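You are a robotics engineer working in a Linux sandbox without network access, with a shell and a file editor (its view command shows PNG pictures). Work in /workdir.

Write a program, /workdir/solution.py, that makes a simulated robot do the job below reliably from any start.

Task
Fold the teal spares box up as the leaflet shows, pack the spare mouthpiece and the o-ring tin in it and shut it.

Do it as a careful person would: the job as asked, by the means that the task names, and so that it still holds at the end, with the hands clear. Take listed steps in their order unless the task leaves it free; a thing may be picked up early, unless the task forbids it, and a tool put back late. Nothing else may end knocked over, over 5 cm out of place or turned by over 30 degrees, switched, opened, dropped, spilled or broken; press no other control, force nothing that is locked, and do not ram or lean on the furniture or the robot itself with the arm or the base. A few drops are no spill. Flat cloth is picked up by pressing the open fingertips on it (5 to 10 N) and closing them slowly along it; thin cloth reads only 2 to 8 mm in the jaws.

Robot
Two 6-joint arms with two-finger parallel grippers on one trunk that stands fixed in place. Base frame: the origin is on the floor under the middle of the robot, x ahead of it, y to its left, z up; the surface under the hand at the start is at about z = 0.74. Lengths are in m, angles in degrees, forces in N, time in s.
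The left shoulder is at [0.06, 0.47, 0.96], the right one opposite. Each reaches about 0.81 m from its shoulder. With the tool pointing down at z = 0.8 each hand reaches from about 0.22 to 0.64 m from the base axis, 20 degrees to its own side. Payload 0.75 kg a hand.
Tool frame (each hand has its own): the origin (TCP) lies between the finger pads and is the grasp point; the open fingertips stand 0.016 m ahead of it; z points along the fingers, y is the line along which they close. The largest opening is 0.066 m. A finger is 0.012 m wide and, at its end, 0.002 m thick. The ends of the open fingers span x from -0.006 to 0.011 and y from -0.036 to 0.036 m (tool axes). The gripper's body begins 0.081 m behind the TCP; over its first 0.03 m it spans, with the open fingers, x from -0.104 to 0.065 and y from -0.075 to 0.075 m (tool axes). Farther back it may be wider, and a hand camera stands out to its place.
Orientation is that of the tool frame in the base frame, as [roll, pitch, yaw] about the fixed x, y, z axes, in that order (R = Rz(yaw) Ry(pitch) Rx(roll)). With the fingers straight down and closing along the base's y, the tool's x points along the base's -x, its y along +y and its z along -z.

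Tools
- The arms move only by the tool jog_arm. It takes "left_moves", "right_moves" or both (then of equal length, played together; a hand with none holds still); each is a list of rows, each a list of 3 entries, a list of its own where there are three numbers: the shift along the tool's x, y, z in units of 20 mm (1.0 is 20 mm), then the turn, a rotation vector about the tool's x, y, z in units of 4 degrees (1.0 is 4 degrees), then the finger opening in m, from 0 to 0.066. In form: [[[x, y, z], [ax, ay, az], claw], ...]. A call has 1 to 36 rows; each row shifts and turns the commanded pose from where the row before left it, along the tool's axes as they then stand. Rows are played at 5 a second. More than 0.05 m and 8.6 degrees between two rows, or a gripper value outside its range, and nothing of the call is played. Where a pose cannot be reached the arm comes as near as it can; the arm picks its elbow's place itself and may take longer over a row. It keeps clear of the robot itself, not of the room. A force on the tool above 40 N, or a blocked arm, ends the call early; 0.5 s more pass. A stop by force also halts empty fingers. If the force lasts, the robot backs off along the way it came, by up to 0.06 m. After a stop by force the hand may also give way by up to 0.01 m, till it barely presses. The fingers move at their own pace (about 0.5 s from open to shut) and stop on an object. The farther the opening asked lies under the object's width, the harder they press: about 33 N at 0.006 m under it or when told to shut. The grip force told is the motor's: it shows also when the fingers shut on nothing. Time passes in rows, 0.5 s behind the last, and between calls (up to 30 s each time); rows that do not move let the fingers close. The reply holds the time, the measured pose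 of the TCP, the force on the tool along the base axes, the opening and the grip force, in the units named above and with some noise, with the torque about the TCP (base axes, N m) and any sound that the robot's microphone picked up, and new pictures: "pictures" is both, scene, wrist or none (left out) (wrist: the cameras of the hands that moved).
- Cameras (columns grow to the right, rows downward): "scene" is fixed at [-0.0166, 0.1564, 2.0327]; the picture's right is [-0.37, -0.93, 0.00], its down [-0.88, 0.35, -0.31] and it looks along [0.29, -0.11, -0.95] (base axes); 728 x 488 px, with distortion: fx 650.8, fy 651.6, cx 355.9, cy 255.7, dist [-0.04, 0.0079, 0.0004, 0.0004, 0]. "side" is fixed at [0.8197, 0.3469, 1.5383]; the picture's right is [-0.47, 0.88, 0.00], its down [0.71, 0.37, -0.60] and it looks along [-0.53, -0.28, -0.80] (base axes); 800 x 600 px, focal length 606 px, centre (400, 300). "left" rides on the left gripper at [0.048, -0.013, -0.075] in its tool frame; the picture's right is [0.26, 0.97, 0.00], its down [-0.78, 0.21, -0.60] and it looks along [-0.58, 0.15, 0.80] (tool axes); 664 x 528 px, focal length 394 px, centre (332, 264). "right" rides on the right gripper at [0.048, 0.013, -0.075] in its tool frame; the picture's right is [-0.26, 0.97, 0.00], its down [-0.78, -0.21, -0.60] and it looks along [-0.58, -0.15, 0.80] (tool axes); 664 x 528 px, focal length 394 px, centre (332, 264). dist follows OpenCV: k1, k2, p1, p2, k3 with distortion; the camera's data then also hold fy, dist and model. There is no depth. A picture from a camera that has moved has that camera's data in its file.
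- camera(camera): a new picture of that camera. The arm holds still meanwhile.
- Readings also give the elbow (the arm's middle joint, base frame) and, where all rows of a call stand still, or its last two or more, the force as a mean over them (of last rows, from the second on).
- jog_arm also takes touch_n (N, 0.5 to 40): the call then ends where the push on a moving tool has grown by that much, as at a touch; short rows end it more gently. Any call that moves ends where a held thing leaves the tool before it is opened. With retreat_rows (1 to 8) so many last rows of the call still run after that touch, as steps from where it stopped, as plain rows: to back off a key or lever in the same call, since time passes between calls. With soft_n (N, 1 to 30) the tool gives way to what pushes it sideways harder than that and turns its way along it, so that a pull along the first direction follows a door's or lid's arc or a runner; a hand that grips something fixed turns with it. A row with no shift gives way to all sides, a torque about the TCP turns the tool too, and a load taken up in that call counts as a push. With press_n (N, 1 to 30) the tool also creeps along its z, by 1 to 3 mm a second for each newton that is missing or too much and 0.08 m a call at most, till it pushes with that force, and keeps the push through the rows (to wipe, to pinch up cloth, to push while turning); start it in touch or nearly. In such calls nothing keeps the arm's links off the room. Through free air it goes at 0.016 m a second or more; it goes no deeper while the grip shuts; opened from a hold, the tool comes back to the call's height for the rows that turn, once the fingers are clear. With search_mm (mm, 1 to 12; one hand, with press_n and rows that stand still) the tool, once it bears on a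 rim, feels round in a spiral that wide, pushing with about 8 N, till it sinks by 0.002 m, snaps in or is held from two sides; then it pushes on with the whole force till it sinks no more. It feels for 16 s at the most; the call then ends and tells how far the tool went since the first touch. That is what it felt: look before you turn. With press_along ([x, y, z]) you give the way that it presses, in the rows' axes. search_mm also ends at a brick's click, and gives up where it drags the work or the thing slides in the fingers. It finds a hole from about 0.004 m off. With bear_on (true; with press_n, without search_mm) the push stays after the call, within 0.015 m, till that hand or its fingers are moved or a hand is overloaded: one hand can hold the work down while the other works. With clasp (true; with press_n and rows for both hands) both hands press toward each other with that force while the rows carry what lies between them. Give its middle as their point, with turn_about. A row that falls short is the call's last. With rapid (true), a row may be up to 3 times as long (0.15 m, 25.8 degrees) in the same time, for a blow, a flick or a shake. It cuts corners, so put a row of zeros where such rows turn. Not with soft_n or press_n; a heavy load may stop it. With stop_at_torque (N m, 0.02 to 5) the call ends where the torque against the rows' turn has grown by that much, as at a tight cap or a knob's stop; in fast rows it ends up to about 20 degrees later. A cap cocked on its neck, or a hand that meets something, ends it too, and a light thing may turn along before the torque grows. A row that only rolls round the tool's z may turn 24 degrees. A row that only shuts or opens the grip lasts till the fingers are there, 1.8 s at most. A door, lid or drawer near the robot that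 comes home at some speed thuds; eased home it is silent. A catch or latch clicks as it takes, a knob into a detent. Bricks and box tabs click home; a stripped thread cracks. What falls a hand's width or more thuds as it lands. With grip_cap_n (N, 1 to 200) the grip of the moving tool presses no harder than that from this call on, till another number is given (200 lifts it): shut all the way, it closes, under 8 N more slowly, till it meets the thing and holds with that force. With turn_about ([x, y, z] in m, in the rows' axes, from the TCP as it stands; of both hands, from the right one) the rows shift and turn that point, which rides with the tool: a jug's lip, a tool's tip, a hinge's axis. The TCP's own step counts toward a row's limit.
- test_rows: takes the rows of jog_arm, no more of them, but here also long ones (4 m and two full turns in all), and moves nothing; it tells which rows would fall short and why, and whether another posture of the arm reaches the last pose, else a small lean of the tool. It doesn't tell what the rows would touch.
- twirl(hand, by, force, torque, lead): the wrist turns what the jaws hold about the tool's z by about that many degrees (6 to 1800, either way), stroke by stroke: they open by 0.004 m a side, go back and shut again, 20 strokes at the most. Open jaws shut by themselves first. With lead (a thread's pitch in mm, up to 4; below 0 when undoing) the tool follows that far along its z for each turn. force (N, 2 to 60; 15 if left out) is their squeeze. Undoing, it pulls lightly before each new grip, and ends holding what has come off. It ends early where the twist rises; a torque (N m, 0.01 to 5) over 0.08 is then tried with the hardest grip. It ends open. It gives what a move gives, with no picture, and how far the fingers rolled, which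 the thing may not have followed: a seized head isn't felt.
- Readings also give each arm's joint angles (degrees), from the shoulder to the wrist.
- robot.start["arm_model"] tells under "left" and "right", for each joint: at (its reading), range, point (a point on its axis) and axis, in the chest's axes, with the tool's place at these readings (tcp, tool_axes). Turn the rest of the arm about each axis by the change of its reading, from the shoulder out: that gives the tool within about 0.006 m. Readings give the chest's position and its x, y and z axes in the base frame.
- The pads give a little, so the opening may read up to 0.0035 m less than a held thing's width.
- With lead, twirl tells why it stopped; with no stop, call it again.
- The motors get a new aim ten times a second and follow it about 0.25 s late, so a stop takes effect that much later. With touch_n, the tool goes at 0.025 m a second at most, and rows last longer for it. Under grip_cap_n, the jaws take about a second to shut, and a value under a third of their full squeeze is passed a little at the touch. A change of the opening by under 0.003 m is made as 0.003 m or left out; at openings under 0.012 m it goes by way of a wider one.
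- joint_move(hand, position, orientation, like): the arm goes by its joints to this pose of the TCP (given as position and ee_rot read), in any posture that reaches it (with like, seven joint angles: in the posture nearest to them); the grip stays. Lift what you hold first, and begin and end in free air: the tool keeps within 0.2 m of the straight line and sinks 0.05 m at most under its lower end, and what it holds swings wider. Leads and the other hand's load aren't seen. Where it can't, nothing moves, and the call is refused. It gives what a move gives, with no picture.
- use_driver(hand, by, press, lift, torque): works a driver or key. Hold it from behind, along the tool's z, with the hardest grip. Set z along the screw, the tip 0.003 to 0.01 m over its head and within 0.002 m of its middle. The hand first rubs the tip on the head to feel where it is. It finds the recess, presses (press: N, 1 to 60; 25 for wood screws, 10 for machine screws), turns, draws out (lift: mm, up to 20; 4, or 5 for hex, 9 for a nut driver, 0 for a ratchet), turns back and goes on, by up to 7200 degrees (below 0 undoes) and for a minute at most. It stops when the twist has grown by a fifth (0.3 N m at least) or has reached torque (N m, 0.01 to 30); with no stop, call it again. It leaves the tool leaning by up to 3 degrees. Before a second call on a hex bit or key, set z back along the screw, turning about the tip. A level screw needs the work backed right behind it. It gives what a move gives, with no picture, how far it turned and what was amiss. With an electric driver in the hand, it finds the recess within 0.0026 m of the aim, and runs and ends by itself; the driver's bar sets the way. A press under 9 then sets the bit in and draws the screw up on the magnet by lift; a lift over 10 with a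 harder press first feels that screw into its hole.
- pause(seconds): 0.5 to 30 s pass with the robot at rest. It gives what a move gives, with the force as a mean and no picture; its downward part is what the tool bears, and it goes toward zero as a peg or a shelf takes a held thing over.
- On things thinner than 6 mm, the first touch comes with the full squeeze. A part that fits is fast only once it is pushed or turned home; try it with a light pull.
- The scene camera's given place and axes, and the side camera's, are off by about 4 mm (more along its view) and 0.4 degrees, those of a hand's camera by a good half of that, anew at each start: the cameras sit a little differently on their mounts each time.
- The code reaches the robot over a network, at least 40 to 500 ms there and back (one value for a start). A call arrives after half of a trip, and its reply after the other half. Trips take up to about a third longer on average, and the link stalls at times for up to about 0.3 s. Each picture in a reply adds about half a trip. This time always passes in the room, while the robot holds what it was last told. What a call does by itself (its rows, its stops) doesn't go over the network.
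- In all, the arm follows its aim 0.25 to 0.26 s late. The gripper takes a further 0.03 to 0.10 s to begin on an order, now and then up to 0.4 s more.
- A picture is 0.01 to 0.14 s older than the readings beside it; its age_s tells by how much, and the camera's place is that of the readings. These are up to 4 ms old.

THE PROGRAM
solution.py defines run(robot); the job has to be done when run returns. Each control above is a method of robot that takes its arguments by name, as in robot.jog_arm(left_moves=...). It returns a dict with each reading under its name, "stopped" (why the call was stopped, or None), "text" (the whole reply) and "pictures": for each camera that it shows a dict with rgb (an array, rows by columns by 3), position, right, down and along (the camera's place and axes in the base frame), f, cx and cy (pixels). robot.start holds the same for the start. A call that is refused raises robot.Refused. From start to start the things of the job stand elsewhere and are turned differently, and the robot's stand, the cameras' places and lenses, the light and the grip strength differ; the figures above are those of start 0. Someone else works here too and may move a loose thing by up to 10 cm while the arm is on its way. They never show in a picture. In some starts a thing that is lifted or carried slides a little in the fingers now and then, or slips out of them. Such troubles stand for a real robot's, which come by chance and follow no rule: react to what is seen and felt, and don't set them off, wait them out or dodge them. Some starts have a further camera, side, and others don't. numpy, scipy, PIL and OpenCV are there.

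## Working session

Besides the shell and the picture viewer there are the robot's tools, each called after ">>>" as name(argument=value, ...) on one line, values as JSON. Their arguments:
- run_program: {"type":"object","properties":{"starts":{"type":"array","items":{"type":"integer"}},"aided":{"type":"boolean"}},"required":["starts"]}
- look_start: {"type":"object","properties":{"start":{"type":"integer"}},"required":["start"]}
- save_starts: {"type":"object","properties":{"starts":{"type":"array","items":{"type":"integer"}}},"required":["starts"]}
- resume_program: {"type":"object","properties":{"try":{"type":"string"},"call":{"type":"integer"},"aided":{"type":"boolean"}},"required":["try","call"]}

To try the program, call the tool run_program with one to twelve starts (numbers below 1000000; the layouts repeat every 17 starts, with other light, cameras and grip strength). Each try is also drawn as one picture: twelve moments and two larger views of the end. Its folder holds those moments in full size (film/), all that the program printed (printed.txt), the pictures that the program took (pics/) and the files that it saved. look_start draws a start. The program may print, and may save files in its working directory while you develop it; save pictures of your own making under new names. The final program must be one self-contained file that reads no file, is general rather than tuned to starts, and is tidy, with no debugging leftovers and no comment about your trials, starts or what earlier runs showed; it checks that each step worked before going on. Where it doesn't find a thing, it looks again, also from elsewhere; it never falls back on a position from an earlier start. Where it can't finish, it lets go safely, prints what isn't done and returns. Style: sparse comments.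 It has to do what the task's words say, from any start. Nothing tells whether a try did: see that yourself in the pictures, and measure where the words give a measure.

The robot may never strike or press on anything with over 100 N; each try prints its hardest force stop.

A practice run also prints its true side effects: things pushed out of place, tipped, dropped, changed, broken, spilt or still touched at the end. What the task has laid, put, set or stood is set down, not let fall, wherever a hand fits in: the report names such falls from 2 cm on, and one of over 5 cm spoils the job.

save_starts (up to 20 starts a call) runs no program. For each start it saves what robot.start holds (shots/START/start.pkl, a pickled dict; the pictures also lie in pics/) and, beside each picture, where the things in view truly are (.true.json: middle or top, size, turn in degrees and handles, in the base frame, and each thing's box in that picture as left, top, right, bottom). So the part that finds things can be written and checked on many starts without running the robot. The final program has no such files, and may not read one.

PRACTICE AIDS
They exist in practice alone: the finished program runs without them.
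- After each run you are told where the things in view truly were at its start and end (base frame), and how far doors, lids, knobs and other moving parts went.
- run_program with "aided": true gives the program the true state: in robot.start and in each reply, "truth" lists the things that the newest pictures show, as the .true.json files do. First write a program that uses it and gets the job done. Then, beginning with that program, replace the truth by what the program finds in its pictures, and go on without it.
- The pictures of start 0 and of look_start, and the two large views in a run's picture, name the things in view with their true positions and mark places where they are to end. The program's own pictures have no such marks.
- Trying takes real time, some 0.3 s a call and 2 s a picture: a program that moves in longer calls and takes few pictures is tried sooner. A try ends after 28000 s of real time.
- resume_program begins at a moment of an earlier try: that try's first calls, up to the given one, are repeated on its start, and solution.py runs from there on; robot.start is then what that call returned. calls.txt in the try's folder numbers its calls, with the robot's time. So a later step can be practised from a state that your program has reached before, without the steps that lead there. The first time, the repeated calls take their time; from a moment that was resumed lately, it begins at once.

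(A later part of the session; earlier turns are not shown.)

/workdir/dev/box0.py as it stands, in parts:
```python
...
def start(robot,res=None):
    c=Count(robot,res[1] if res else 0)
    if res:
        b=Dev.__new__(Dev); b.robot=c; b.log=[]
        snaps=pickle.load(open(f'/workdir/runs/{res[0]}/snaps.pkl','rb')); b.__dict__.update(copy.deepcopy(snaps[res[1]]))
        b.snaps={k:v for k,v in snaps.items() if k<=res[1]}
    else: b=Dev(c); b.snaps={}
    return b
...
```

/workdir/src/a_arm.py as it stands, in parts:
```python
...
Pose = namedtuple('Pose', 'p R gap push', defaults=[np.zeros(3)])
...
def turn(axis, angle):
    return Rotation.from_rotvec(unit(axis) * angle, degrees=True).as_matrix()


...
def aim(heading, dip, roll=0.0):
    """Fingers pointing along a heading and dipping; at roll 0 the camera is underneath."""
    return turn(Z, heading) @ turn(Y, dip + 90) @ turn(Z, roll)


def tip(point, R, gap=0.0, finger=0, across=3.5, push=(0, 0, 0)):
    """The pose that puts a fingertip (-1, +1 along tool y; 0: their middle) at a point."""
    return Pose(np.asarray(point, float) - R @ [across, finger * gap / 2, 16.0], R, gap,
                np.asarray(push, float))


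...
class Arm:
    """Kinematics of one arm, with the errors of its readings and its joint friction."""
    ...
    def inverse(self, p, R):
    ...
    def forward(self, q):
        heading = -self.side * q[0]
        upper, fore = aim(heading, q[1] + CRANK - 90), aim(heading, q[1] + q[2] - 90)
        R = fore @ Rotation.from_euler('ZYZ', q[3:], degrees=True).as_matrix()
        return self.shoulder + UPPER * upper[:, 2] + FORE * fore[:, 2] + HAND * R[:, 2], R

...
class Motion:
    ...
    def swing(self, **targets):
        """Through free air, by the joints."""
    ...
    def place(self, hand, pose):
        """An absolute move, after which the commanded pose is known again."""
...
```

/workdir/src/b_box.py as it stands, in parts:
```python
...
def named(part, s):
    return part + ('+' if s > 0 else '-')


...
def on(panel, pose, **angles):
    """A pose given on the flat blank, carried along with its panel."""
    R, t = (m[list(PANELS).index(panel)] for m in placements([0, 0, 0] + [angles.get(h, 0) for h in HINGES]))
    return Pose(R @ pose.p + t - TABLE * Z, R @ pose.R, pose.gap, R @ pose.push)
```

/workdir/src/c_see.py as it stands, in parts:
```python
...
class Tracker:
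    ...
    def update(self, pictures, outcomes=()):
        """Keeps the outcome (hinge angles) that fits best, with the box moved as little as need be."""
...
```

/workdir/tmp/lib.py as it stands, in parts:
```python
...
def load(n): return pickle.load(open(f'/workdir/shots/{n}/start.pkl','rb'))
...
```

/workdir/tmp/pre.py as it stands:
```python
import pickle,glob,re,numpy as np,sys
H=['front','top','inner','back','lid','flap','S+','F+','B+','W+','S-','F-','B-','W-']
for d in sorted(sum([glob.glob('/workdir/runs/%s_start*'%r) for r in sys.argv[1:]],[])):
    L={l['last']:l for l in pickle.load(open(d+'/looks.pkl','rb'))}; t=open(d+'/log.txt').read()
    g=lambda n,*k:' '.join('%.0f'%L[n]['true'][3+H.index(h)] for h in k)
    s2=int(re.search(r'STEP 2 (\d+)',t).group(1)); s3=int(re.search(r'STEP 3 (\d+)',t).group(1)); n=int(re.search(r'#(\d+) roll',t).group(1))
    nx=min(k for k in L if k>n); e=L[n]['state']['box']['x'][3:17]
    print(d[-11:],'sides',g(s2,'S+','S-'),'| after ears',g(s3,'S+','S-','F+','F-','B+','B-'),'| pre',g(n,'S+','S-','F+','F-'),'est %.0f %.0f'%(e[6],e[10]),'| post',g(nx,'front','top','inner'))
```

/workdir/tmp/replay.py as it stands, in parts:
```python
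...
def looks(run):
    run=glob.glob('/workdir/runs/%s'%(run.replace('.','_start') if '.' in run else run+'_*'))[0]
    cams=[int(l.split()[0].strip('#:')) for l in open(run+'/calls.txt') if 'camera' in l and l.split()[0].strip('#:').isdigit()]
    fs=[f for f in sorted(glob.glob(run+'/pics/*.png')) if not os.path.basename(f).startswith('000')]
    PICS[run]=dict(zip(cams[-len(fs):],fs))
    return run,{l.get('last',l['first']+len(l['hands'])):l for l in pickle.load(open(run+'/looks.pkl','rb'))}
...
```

```bash
cd /workdir && cat > tmp/miss.py <<'EOF'
import sys,pickle,glob,numpy as np
exec(open('/workdir/src/a_arm.py').read()); np.set_printoptions(precision=1,suppress=True,linewidth=200)
run=sys.argv[1].replace('.','_start'); h=sys.argv[2]; lo,hi=int(sys.argv[3]),int(sys.argv[4])
for l in pickle.load(open('/workdir/runs/%s/looks.pkl'%run,'rb')):
    if not lo<=l['last']<=hi: continue
    d=l['state']['arms'][h]; a=Arm(h); a.__dict__.update(d); p,R=a.forward(a.joints); r=Pose(*a.read)
    print(l['last'],'dp',r.p-p,'dq',a.inverse(r.p,r.R)-a.joints,'sag',a.sag,'fr',a.friction,'q',a.joints[3:].round())
EOF
python3 tmp/miss.py 066.19 left 200 440; grep -c "left the tool" runs/059_*/log.txt | tr '\n' ' '; python3 - <<'EOF'
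import pickle
s=pickle.load(open('/workdir/shots/0/start.pkl','rb'))
m=s['arm_model']['left']
print([(j['range']) for j in (m['joints'] if 'joints' in m else m)][:8] if True else 0); print([k for k in s if 'joint' in k])
EOF
```

```text
208 dp [ 0.6 -0.2 -0.4] dq [-0.   0.1 -0.1 -0.1  0.   0.1] sag [0.1 0.9 0.7 0.2 0.2 0.1] fr [0.3 0.7 0.5 0.4 0.  0.6] q [-32.  39.  64.]
212 dp [ 0.4  0.1 -0.1] dq [-0.  -0.   0.   0.1 -0.1 -0.1] sag [0.1 0.9 0.8 0.1 0.1 0.1] fr [0.3 0.7 0.5 0.4 0.1 0.6] q [-1. 73. 54.]
225 dp [ 0.7 -0.9  0.6] dq [-0.1  0.1 -0.2 -0.4  0.   0.5] sag [0.  0.9 0.7 0.1 0.1 0.2] fr [0.3 0.7 0.5 0.3 0.1 0.5] q [-32.  40.  65.]
229 dp [-0.1 -1.7  1.1] dq [ 0.2  0.1 -0.3  0.1  0.2  0.1] sag [0.  0.9 0.7 0.1 0.2 0.2] fr [0.3 0.7 0.5 0.3 0.  0.5] q [ -1.  58. 167.]
246 dp [ 0.3  1.2 -1.8] dq [-0.1  0.4 -0.4  0.7  0.7 -0.3] sag [0.  1.  0.6 0.2 0.3 0.1] fr [0.3 0.7 0.5 0.4 0.1 0.4] q [-32.  39.  64.]
250 dp [ 0.   1.9 -3.1] dq [-0.   0.4 -0.2  1.   0.5 -0.6] sag [-0.   1.2  0.5  0.4  0.4 -0.1] fr [0.3 0.6 0.5 0.4 0.1 0.3] q [-32.  39.  62.]
264 dp [ 0.3 -0.3 -0.3] dq [-0.1  0.2 -0.1 -0.4  0.2  0.1] sag [-0.   1.2  0.5  0.3  0.5 -0. ] fr [0.3 0.6 0.5 0.3 0.2 0.2] q [-32.  41.  63.]
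269 dp [ 1.3 -0.5 -0.8] dq [-0.8 -0.1  0.4 -1.8 -0.9  6.5] sag [-0.1  1.2  0.5  0.2  0.5  0.1] fr [0.3 0.6 0.5 0.4 0.2 0.3] q [  -1.   57. -182.]
283 dp [ 8.1 -4.1 -3.8] dq [-1.4  2.7 -2.8 -2.5  2.8  5.4] sag [-0.2  1.3  0.4  0.1  0.6  0.2] fr [0.3 0.7 0.6 0.3 0.3 0.2] q [-32.  42.  67.]
289 dp [-1.4 -6.5 -0.7] dq [-0.3  1.5 -2.2  0.7  3.1  1.4] sag [-0.3  1.4  0.3  0.2  0.7  0.3] fr [0.3 0.6 0.5 0.4 0.3 0.2] q [-67.  29.  94.]
305 dp [-0.7 -5.6 -2.6] dq [-0.7  2.1 -3.   1.7  4.4  0.8] sag [-0.3  1.4  0.3  0.2  0.7  0.3] fr [0.3 0.6 0.5 0.4 0.3 0.2] q [-65.  30.  93.]
309 dp [-0.6 -3.5 -1.5] dq [-0.6  1.4 -2.1  1.4  3.5  0.6] sag [-0.4  1.5  0.2  0.2  0.8  0.4] fr [0.4 0.7 0.6 0.4 0.4 0.2] q [-67.  29.  94.]
332 dp [ 5.5 -3.2 -2.9] dq [-1.3  2.4 -2.7 -2.1  3.3  5.6] sag [-0.5  1.6  0.1  0.1  0.9  0.5] fr [0.3 0.8 0.6 0.5 0.3 0.3] q [-32.  42.  66.]
336 dp [ 5.4 -2.2 -3.1] dq [-1.4  2.3 -2.5 -2.   3.2  5.5] sag [-0.5  1.6  0.1  0.1  0.9  0.5] fr [0.3 0.8 0.6 0.5 0.3 0.3] q [-32.  42.  66.]
344 dp [ 6.4 -2.4 -2.5] dq [-1.4  2.3 -2.6 -2.   3.1  5.5] sag [-0.6  1.7 -0.   0.   1.   0.6] fr [0.3 0.8 0.7 0.6 0.3 0.3] q [-32.  42.  66.]
350 dp [ 5.  -2.  -2.4] dq [-1.3  2.1 -2.3 -2.1  3.1  5.5] sag [-0.6  1.7 -0.   0.   1.   0.6] fr [0.3 0.8 0.7 0.6 0.3 0.3] q [-32.  42.  66.]
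359 dp [ 7.3 -7.8 -5. ] dq [-0.6  2.5 -2.9 -2.1  1.2  5.6] sag [-0.7  1.8 -0.1 -0.1  1.1  0.7] fr [0.2 0.8 0.8 0.6 0.2 0.3] q [ -9.  42. -35.]
371 dp [ 9.5 -8.2 -7.1] dq [ 0.5  3.1 -5.9  6.   1.1 -5.1] sag [-0.7  1.8 -0.1 -0.1  1.1  0.7] fr [0.2 0.8 0.8 0.6 0.2 0.3] q [-94.  58.  61.]
374 dp [12.9 -8.4 -5.4] dq [ 0.2  3.8 -5.5  4.3  2.9 -1.5] sag [-0.7  1.8 -0.1 -0.1  1.1  0.7] fr [0.2 0.8 0.8 0.6 0.2 0.3] q [-67.  41.  32.]
380 dp [ 6.4 -9.9 -5.2] dq [-0.3  2.4 -2.6 -2.4  0.7  5.6] sag [-0.8  1.9 -0.2 -0.2  1.2  0.8] fr [0.3 0.7 0.7 0.7 0.1 0.4] q [ -9.  43. -34.]
392 dp [ 9.3 -9.7 -6.2] dq [ 0.8  3.  -5.7  5.3  1.1 -4.7] sag [-0.8  1.9 -0.2 -0.2  1.2  0.8] fr [0.3 0.7 0.7 0.7 0.1 0.4] q [-93.  58.  60.]
395 dp [12.  -8.3 -6.5] dq [ 0.2  3.9 -5.5  4.1  3.  -1.5] sag [-0.8  1.9 -0.2 -0.2  1.2  0.8] fr [0.3 0.7 0.7 0.7 0.1 0.4] q [-66.  42.  32.]
401 dp [  7.9 -12.5  -3.9] dq [ 0.   2.7 -3.5 -1.9  1.3  5.1] sag [-0.9  2.  -0.3 -0.3  1.3  0.9] fr [0.3 0.6 0.6 0.8 0.  0.5] q [ -9.  43. -32.]
413 dp [ 10.6 -10.8  -7.6] dq [ 1.   3.2 -6.1  5.3  0.8 -5.2] sag [-0.9  2.  -0.3 -0.3  1.3  0.9] fr [0.3 0.6 0.6 0.8 0.  0.5] q [-91.  59.  60.]
416 dp [11.4 -9.5 -7. ] dq [ 0.6  4.  -5.7  4.6  3.  -2.3] sag [-0.9  2.  -0.3 -0.3  1.3  0.9] fr [0.3 0.6 0.6 0.8 0.  0.5] q [-65.  43.  32.]
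422 dp [  6.4 -12.5  -3. ] dq [ 0.3  2.2 -2.8 -1.8  0.7  4.9] sag [-0.9  2.1 -0.4 -0.4  1.4  1. ] fr [0.3 0.5 0.6 0.9 0.  0.6] q [ -9.  44. -31.]
434 dp [  9.9 -10.4  -6.4] dq [ 1.1  2.9 -5.9  5.4  0.7 -5. ] sag [-0.9  2.1 -0.4 -0.4  1.4  1. ] fr [0.3 0.5 0.6 0.9 0.  0.6] q [-90.  59.  59.]
437 dp [10.  -8.7 -8.3] dq [ 0.8  3.9 -5.4  4.6  2.5 -2.2] sag [-0.9  2.1 -0.4 -0.4  1.4  1. ] fr [0.3 0.5 0.6 0.9 0.  0.6] q [-64.  44.  32.]
runs/059_start0/log.txt:0 runs/059_start15/log.txt:0 runs/059_start16/log.txt:1 runs/059_start3/log.txt:0 runs/059_start4/log.txt:0 runs/059_start5/log.txt:0 runs/059_start6/log.txt:0 runs/059_start7/log.txt:0 runs/059_start8/log.txt:0 Traceback (most recent call last):
  File "<stdin>", line 4, in <module>
TypeError: string indices must be integers, not 'str'
```

```bash
cd /workdir && python3 tmp/miss.py 066.21 left 200 470; sed -n '/#393/,$p' runs/066_start21/log.txt | cut -c1-170 | head -14
```

```text
207 dp [0.2 0.1 1.2] dq [-0.1 -0.2  0.  -0.3  0.1  0.4] sag [-0.2  0.9  0.7 -0.1  0.1  0.5] fr [0.3 0.6 0.5 0.3 0.1 0.5] q [-29.  40.  68.]
211 dp [-0.1 -0.4  0.5] dq [ 0.2 -0.1  0.   0.4 -0.1 -0.5] sag [-0.2  0.9  0.8 -0.1  0.   0.4] fr [0.3 0.6 0.5 0.3 0.2 0.4] q [ 2. 73. 58.]
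224 dp [ 0.5 -0.3  1. ] dq [-0.2 -0.  -0.1 -0.4  0.1  0.3] sag [-0.2  0.8  0.8 -0.2  0.1  0.5] fr [0.3 0.6 0.5 0.3 0.2 0.3] q [-29.  40.  68.]
228 dp [-0.9 -0.1  0.3] dq [ 0.2 -0.2  0.2  0.3 -0.2  0. ] sag [-0.2  0.9  0.7 -0.2  0.1  0.5] fr [0.3 0.6 0.5 0.3 0.2 0.3] q [  2.  58. 173.]
245 dp [ 0.5  0.5 -6. ] dq [ 0.1  1.1 -0.6  1.1  0.6 -0.7] sag [-0.2  1.   0.6 -0.1  0.2  0.4] fr [0.3 0.7 0.6 0.3 0.2 0.3] q [-29.  39.  67.]
249 dp [-0.7  1.6 -6.4] dq [ 0.2  0.7 -0.1  1.  -0.  -0.5] sag [-0.1  1.2  0.5  0.1  0.2  0.2] fr [0.2 0.6 0.5 0.2 0.2 0.2] q [-28.  39.  66.]
263 dp [ 0.1 -0.3 -2.2] dq [ 0.1  0.4 -0.3  0.4  0.1 -0.3] sag [-0.1  1.2  0.5  0.2  0.3  0.1] fr [0.2 0.6 0.5 0.2 0.2 0.3] q [-28.  42.  68.]
268 dp [ 0.   0.8 -0.3] dq [-0.4 -0.2  0.3 -1.  -0.3  3.5] sag [-0.2  1.2  0.5  0.1  0.3  0.2] fr [0.3 0.6 0.5 0.3 0.2 0.4] q [   3.   57. -179.]
282 dp [ 4.  -0.7 -2.3] dq [-0.8  1.4 -1.7 -0.8  2.   2.2] sag [-0.3  1.3  0.4 -0.   0.4  0.3] fr [0.2 0.7 0.6 0.2 0.3 0.3] q [-29.  42.  71.]
288 dp [ 0.6 -2.6  0.2] dq [-0.1  0.6 -1.1  0.9  1.2  0. ] sag [-0.4  1.4  0.3  0.1  0.5  0.3] fr [0.3 0.6 0.5 0.3 0.4 0.3] q [-63.  30.  98.]
304 dp [-0.5 -2.9 -0.3] dq [-0.3  1.  -1.9  1.9  2.7 -0.8] sag [-0.4  1.4  0.3  0.1  0.5  0.3] fr [0.3 0.6 0.5 0.3 0.4 0.3] q [-61.  30.  96.]
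308 dp [-0.6  1.7 -1.8] dq [-0.4  0.4 -0.4  0.9  1.3  0.1] sag [-0.5  1.5  0.2  0.2  0.6  0.4] fr [0.3 0.7 0.6 0.3 0.4 0.3] q [-63.  30.  98.]
333 dp [-0.   0.1 -1.8] dq [-0.4  0.9 -1.  -0.4  1.8  2. ] sag [-0.6  1.6  0.1  0.1  0.7  0.5] fr [0.2 0.8 0.7 0.4 0.3 0.3] q [-29.  42.  71.]
337 dp [ 0.1  0.7 -1.2] dq [-0.5  0.7 -0.9 -0.4  1.9  2.1] sag [-0.6  1.6  0.1  0.1  0.7  0.5] fr [0.2 0.8 0.7 0.4 0.3 0.3] q [-29.  42.  71.]
345 dp [ 2.2  0.4 -0.4] dq [-0.7  0.7 -1.  -0.7  1.5  2.1] sag [-0.7  1.7 -0.  -0.   0.8  0.6] fr [0.3 0.9 0.8 0.5 0.4 0.4] q [-29.  42.  71.]
351 dp [1.3 0.3 0.1] dq [-0.6  0.6 -0.9 -0.6  1.6  2.1] sag [-0.7  1.7 -0.  -0.   0.8  0.6] fr [0.3 0.9 0.8 0.5 0.4 0.4] q [-29.  42.  71.]
360 dp [ 2.5 -1.7 -2.2] dq [-0.3  0.8 -0.8 -0.8  0.3  2.2] sag [-0.7  1.8 -0.1 -0.1  0.9  0.7] fr [0.2 0.8 0.8 0.5 0.3 0.5] q [ -6.  43. -31.]
372 dp [ 3.3 -2.5 -1.9] dq [ 0.2  0.9 -2.5  3.5  0.2 -3.2] sag [-0.7  1.8 -0.1 -0.1  0.9  0.7] fr [0.2 0.8 0.8 0.5 0.3 0.5] q [-89.  58.  64.]
375 dp [ 7.7 -2.8 -0.1] dq [ 0.   1.3 -2.7  2.6  1.3 -1.4] sag [-0.7  1.8 -0.1 -0.1  0.9  0.7] fr [0.2 0.8 0.8 0.5 0.3 0.5] q [-62.  42.  35.]
381 dp [ 1.5 -2.9 -0.4] dq [-0.1  0.5 -0.8 -0.7  0.4  2.3] sag [-0.7  1.9 -0.2 -0.1  1.   0.8] fr [0.3 0.7 0.8 0.6 0.2 0.6] q [ -6.  44. -29.]
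393 dp [ 3.3 -2.7 -2. ] dq [ 0.3  0.8 -2.5  3.3  0.2 -3.1] sag [-0.7  1.9 -0.2 -0.1  1.   0.8] fr [0.3 0.7 0.8 0.6 0.2 0.6] q [-86.  58.  61.]
407 dp [ 4.1 -2.7  2.4] dq [-0.4  0.6 -1.2 -0.6  0.3  2.3] sag [-0.7  1.9 -0.2 -0.1  1.   0.8] fr [0.3 0.7 0.8 0.6 0.2 0.6] q [ -7.  68. -38.]
412 dp [  8.6 -10.5   3.2] dq [ 0.7  2.9 -5.8  0.   2.2 -0.2] sag [-0.6  2.  -0.3 -0.1  1.1  0.8] fr [0.3 0.6 0.7 0.6 0.1 0.6] q [-27.  88. -13.]
421 dp [ 8.  -3.9  3. ] dq [-0.4  1.6 -3.  -0.3  1.2  1.4] sag [-0.6  2.  -0.3 -0.1  1.1  0.8] fr [0.3 0.6 0.7 0.6 0.1 0.6] q [-6. 74. 60.]
426 dp [10.1 -9.5  3.2] dq [ 0.6  2.9 -5.8 -0.   2.2 -1.1] sag [-0.5  2.1 -0.4 -0.1  1.2  0.7] fr [0.4 0.6 0.6 0.6 0.1 0.6] q [-31.  87.  -6.]
435 dp [ 8.  -3.8 -1.2] dq [-0.3  1.8 -2.5 -0.2  0.8  1.3] sag [-0.5  2.1 -0.4 -0.1  1.2  0.7] fr [0.4 0.6 0.6 0.6 0.1 0.6] q [-11.  69.  67.]
441 dp [ 9.2  8.9 -2.7] dq [-6.   2.  -0.8 -0.8  4.4  5.4] sag [-0.6  2.2 -0.5 -0.2  1.3  0.8] fr [0.3 0.6 0.7 0.5 0.1 0.6] q [ -61.   27. -164.]
#393 get_under_lid ls [350 -52 -4.2] e(-0.9 0.4 -0.1) BW10 LID8 FL2 B+87(+3) B-89(+2) n2 315/22
#407 > ls [345 28 -1.1] e(-0.8 -0.0 -0.0) WT92(-2) BW44 LID20 B+89 n3 258/23
MARK raise the back wall 407
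#412 fold l [346 26 -2.3] e(-1.3 1.3 0.0) WT92(-2) n1 86/4
#421 > ls [345 25 -2.4] e(-0.6 0.1 -0.1) WT92(-2) IW88(+2) BW44(-3) LID15(+4) FL-0 W+91(-91) W-2 n7 299/21
#426 fold l [346 24 -3.9] e(-1.1 2.5 0.6) WT92(-2) IW88(+2) BW44(-3) LID14(+4) W+91(-91) n3 60/29
#435 > ls [346 24 -4.1] e(-0.7 1.6 -0.1) WT93(-2) IW88(+2) BW32(+2) LID17(-2) n3 303/18
MARK fold a wing 435
#441 fold l [347 23 -5.0] e(-0.7 1.6 -0.3) WT93(-2) IW88(+2) W+93 W-0 n3 123/28
   #444 TEXT left hand out of reach, approached as far as the arm can: row 8 (row 8: joint 6 at its end (1 is at the shoulder); short by 0.003 m and 5.0 degrees)
#444 FAILED fold a wing out of reach
   #447 TEXT left hand out of reach, approached as far as the arm can: row 1 (row 1: joint 6 at its end (1 is at the shoulder); short by 0.018 m and 1.0 degrees)
   #450 TEXT left hand out of reach, approached as far as the arm can: row 1 (row 1: joint 6 at its end (1 is at the shoulder); short by 0.017 m and 1.0 degrees)
   #453 TEXT left hand out of reach, approached as far as the arm can: row 1 (row 1: joint 6 at its end (1 is at the shoulder); short by 0.017 m and 1.0 degrees)
```

```bash
cd /workdir
python3 - <<'EOF'
import pickle
s=pickle.load(open('/workdir/shots/0/start.pkl','rb'))
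print(str(s['arm_model'])[:1500]); print([k for k in s])
EOF
python3 tmp/pre.py 053 059 2>&1 | cut -c1-150; for r in 053 059; do grep -h -B1 "MARK fold a side" runs/${r}_*/log.txt | grep -o -E "S[+-][0-9]+(\([+-][0-9]+\))? F[+-]-[0-9]+(\([+-][0-9]+\))? B[+-]-[0-9]+" | tr '\n' ';'; done
```

```text
{'left': {'at': [43.71, 20.07, 0.0, 77.82, 0.1, 83.41, 43.43], 'range': [[-175.0, 175.0], [-104.0, 70.0], [0.0, 0.0], [2.0, 178.0], [-175.0, 175.0], [-105.0, 126.0], [-175.0, 175.0]], 'point': [[0.06, 0.47, -0.048], [0.06, 0.47, 0.0], [0.06, 0.47, 0.0], [0.1748, 0.3602, 0.2614], [0.318, 0.2233, 0.2339], [0.3896, 0.1549, 0.2202], [0.3878, 0.1564, 0.1155]], 'axis': [[0.0, 0.0, -1.0], [0.691, 0.7229, 0.0], [0.0, 0.0, 0.0], [0.691, 0.7229, 0.0], [-0.716, 0.6845, 0.1372], [0.6908, 0.723, -0.0018], [0.0176, -0.0144, 0.9997]], 'slides': [False, False, False, False, False, False, False], 'tcp': [0.3862, 0.1577, 0.0205], 'tool_axes': [[-0.9999, 0.0038, 0.0168], [0.004, 0.9999, 0.0143], [-0.0168, 0.0144, -0.9998]]}, 'right': {'at': [41.52, 11.13, 0.0, 85.48, 0.01, 84.55, 41.21], 'range': [[-175.0, 175.0], [-104.0, 70.0], [0.0, 0.0], [2.0, 178.0], [-175.0, 175.0], [-105.0, 126.0], [-175.0, 175.0]], 'point': [[0.06, -0.47, -0.0481], [0.06, -0.47, 0.0], [0.06, -0.47, 0.0], [0.1471, -0.3929, 0.2829], [0.2959, -0.2611, 0.2598], [0.3702, -0.1953, 0.2483], [0.3686, -0.1967, 0.1436]], 'axis': [[0.0, 0.0, 1.0], [-0.6629, 0.7487, 0.0], [0.0, 0.0, 0.0], [-0.6629, 0.7487, 0.0], [0.7437, 0.6585, -0.1151], [-0.6629, 0.7487, 0.0002], [-0.0153, -0.0133, -0.9998]], 'slides': [False, False, False, False, False, False, False], 'tcp': [0.3673, -0.1979, 0.0486], 'tool_axes': [[-0.9999, -0.0046, 0.0145], [-0.0048, 0.9999, -0.0132], [-0.0145, -0.0133, -0.9998]]}}
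['stopped', 'text', 'time_s', 'left_position', 'left_ee_rot', 'left_wrist_force', 'left_torque', 'left_opening', 'left_grasp_force', 'left_joint angles', 'left_elbow', 'right_position', 'right_ee_rot', 'right_wrist_force', 'right_torque', 'right_opening', 'right_grasp_force', 'right_joint angles', 'right_elbow', 'chest position', 'chest axes', 'pictures', 'arm_model']
/053_start1 sides 88 89 | after ears 90 90 88 88 87 88 | pre 88 89 88 88 est 88 90 | post 90 87 92
053_start10 sides 87 89 | after ears 89 90 88 87 88 88 | pre 88 90 88 87 est 88 90 | post 90 87 92
053_start11 sides 88 87 | after ears 90 88 88 88 88 88 | pre 88 88 88 88 est 89 88 | post 90 87 93
053_start12 sides 87 89 | after ears 88 91 89 88 88 88 | pre 87 90 89 88 est 88 91 | post 90 88 92
053_start13 sides 88 89 | after ears 89 90 88 87 88 88 | pre 88 90 88 87 est 88 90 | post 90 88 91
053_start14 sides 89 87 | after ears 91 88 88 88 88 88 | pre 89 88 88 88 est 90 88 | post 90 88 92
/053_start2 sides 86 89 | after ears 88 90 88 88 89 88 | pre 87 90 88 88 est 87 90 | post 90 87 92
/053_start9 sides 87 89 | after ears 89 91 88 88 88 88 | pre 88 90 88 88 est 88 91 | post 90 87 92
/059_start0 sides 88 88 | after ears 89 90 88 88 88 88 | pre 88 89 88 88 est 89 90 | post 90 87 92
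059_start15 sides 87 88 | after ears 89 89 88 88 89 87 | pre 88 89 88 88 est 88 89 | post 90 87 92
059_start16 sides 78 89 | after ears 89 90 89 88 88 88 | pre 88 89 88 88 est 89 90 | post 90 88 91
/059_start3 sides 87 89 | after ears 89 90 88 88 88 88 | pre 88 90 88 88 est 88 90 | post 90 88 92
/059_start4 sides 86 89 | after ears 88 90 88 87 88 88 | pre 87 90 88 87 est 87 90 | post 90 87 92
/059_start5 sides 88 90 | after ears 89 91 88 88 88 88 | pre 88 90 88 88 est 89 91 | post 90 87 92
/059_start6 sides 88 87 | after ears 90 88 88 88 89 88 | pre 88 87 88 88 est 89 88 | post 90 88 91
/059_start7 sides 88 88 | after ears 89 90 89 88 88 88 | pre 88 89 89 88 est 88 90 | post 90 88 92
/059_start8 sides 86 88 | after ears 88 89 89 86 88 87 | pre 86 89 88 86 est 87 89 | post 75 83 -18
S+88 F+-8 B+-8;S-89 F--12 B--12;S+87 F+-6 B+-6;S-89 F--11 B--11;S+88 F+-8 B+-8;S-87 F--6 B--6;S+87 F+-5 B+-5;S-89 F--11 B--11;S+88 F+-6 B+-6;S-89 F--12 B--12;S+89 F+-11 B+-11;S-87 F--6 B--6;S+87 F+-2 B+-2;S-89 F--12 B--12;S+88 F+-6 B+-6;S-89 F--12 B--12;S+88 F+-6 B+-6;S-88 F--12 B--12;S+87 F+-5 B+-5;S-88 F--10 B--10;S+88 F+-7 B+-7;S-89 F--11 B--11;S+87 F+-5 B+-5;S-89 F--12 B--12;S-89 F--11 B--11;S+88 F+-7 B+-7;S-90 F--13 B--13;S+88 F+-9 B+-9;S-87 F--5 B--5;S+88 F+-6 B+-6;S-88 F--10 B--10;S-88 F--9 B--9;
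```

```bash
cd /workdir && cat > tmp/wq.py <<'EOF'
for n in('a_arm','b_box','c_see','d_bench','e_job'): exec(compile(open('/workdir/src/%s.py'%n).read(),n,'exec'))
np.set_printoptions(precision=0,suppress=True,linewidth=200)
arm=Arm('left')
for s in(1,-1):
  for back,lid in((32,17),(40,20),(45,25),(52,30)):
    for place in((345,30,0),(347,23,-5),(335,40,5)):
        Q=turn(Z,place[2]); qs=[]
        for a in np.linspace(0,160,17):
            p=on(named('wing',s),tip([s*115.5,191.7,0],aim(-90-15*s,0,-90*s)),back=back,lid=lid,**{named('wing',s):a})
            qs.append(arm.inverse(Q@p.p+[*place[:2],740],Q@p.R))
        qs=np.array(qs); qs[:,5]=np.unwrap(qs[:,5],period=360); print(s,back,lid,place,'q4',qs[:,3].min().round(),qs[:,3].max().round(),'q5',qs[:,4].min().round(),qs[:,4].max().round(),'q6',qs[::2,5])
EOF
python3 tmp/wq.py; python3 tmp/replay.py 066.21 421 426; grep -h -B1 "MARK fold a wing\|MARK raise the back" runs/05[39]_*/log.txt | grep -o -E " BW[0-9]+(\([+-][0-9]+\))?( LID[0-9]+)?" | tr '\n' ';'
```

```text
1 32 17 (345, 30, 0) q4 -72.0 -31.0 q5 21.0 68.0 q6 [ 11.  24.  38.  53.  69.  87. 110. 142. 187.]
1 32 17 (347, 23, -5) q4 -66.0 -30.0 q5 26.0 74.0 q6 [  9.  23.  38.  54.  71.  91. 114. 145. 185.]
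1 32 17 (335, 40, 5) q4 -83.0 -32.0 q5 16.0 62.0 q6 [ 14.  26.  39.  52.  67.  84. 106. 138. 192.]
1 40 20 (345, 30, 0) q4 -35.0 -12.0 q5 23.0 71.0 q6 [ -5.   8.  22.  37.  52.  67.  85. 106. 136.]
1 40 20 (347, 23, -5) q4 -34.0 -13.0 q5 27.0 77.0 q6 [ -5.   9.  24.  39.  55.  72.  91. 114. 144.]
1 40 20 (335, 40, 5) q4 -38.0 -9.0 q5 20.0 65.0 q6 [ -4.   8.  21.  34.  48.  62.  78.  97. 125.]
1 45 25 (345, 30, 0) q4 -25.0 2.0 q5 35.0 79.0 q6 [-18.  -4.  11.  26.  41.  56.  72.  90. 112.]
1 45 25 (347, 23, -5) q4 -24.0 0.0 q5 36.0 85.0 q6 [-17.  -2.  13.  29.  45.  61.  78.  97. 121.]
1 45 25 (335, 40, 5) q4 -27.0 5.0 q5 33.0 73.0 q6 [-19.  -6.   8.  22.  36.  51.  66.  82. 102.]
1 52 30 (345, 30, 0) q4 -15.0 12.0 q5 51.0 95.0 q6 [-31. -16.   1.  17.  33.  49.  65.  82. 101.]
1 52 30 (347, 23, -5) q4 -14.0 11.0 q5 52.0 105.0 q6 [-29. -13.   4.  21.  38.  54.  70.  88. 107.]
1 52 30 (335, 40, 5) q4 -16.0 14.0 q5 51.0 88.0 q6 [-33. -18.  -3.  13.  28.  44.  59.  76.  94.]
-1 32 17 (345, 30, 0) q4 -151.0 -33.0 q5 6.0 51.0 q6 [ -90. -132. -231. -266. -283. -296. -307. -317. -327.]
-1 32 17 (347, 23, -5) q4 -128.0 -35.0 q5 13.0 55.0 q6 [-102. -149. -215. -253. -274. -290. -303. -315. -327.]
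-1 32 17 (335, 40, 5) q4 -57.0 178.0 q5 1.0 45.0 q6 [-72. -79.  74.  72.  65.  57.  49.  41.  33.]
-1 40 20 (345, 30, 0) q4 -36.0 7.0 q5 4.0 53.0 q6 [125.  87.  73.  61.  51.  40.  30.  19.  10.]
-1 40 20 (347, 23, -5) q4 -56.0 -6.0 q5 8.0 57.0 q6 [180. 114.  89.  73.  59.  47.  35.  24.  13.]
-1 40 20 (335, 40, 5) q4 -38.0 58.0 q5 8.0 48.0 q6 [46. 59. 55. 48. 40. 32. 23. 15.  6.]
-1 45 25 (345, 30, 0) q4 -24.0 16.0 q5 21.0 61.0 q6 [98. 79. 64. 52. 39. 27. 16.  4. -8.]
-1 45 25 (347, 23, -5) q4 -23.0 9.0 q5 20.0 64.0 q6 [117.  92.  74.  60.  46.  34.  21.   9.  -3.]
-1 45 25 (335, 40, 5) q4 -25.0 26.0 q5 24.0 57.0 q6 [ 79.  66.  54.  43.  32.  20.   9.  -2. -12.]
-1 52 30 (345, 30, 0) q4 -13.0 18.0 q5 40.0 75.0 q6 [ 96.  78.  62.  47.  33.  19.   5.  -9. -23.]
-1 52 30 (347, 23, -5) q4 -12.0 16.0 q5 39.0 76.0 q6 [105.  85.  68.  53.  38.  24.  10.  -4. -18.]
-1 52 30 (335, 40, 5) q4 -14.0 20.0 q5 43.0 73.0 q6 [ 86.  69.  54.  40.  27.  13.  -1. -14. -28.]
421 ['298/33', '295/49', '284/20', '299/21', '298/23', '298/46', '297/47'] [ -0.6   0.1  -0.1   0.1  -2.4   2.   -2.8   3.8  -0.4   1.4   0.4   0.3 -90.6  -0.1   0.4   0.2  -0. ]
426 ['60/29', '59/29', '58/31'] [ -1.1   2.5   0.6  -0.4  -2.4   2.   -2.8   4.   -0.4   1.4   0.4   0.3 -90.6  -0.1   0.4   0.2   0. ]
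 BW45 LID27; BW43(+1) LID29; BW45 LID23; BW45 LID22; BW39(+2) LID25; BW45 LID24; BW41(+1) LID27; BW45 LID25; BW43; BW46 LID28; BW45 LID23; BW43(+1); BW45 LID25; BW45 LID23; BW41; BW45 LID25; BW45 LID23; BW38(+2) LID27; BW45 LID24; BW45 LID24; BW45 LID28; BW43(+1) LID29; BW45 LID27; BW43 LID26; BW45 LID25; BW43; BW40(+1) LID28; BW45 LID22; BW44(-3) LID17;
```

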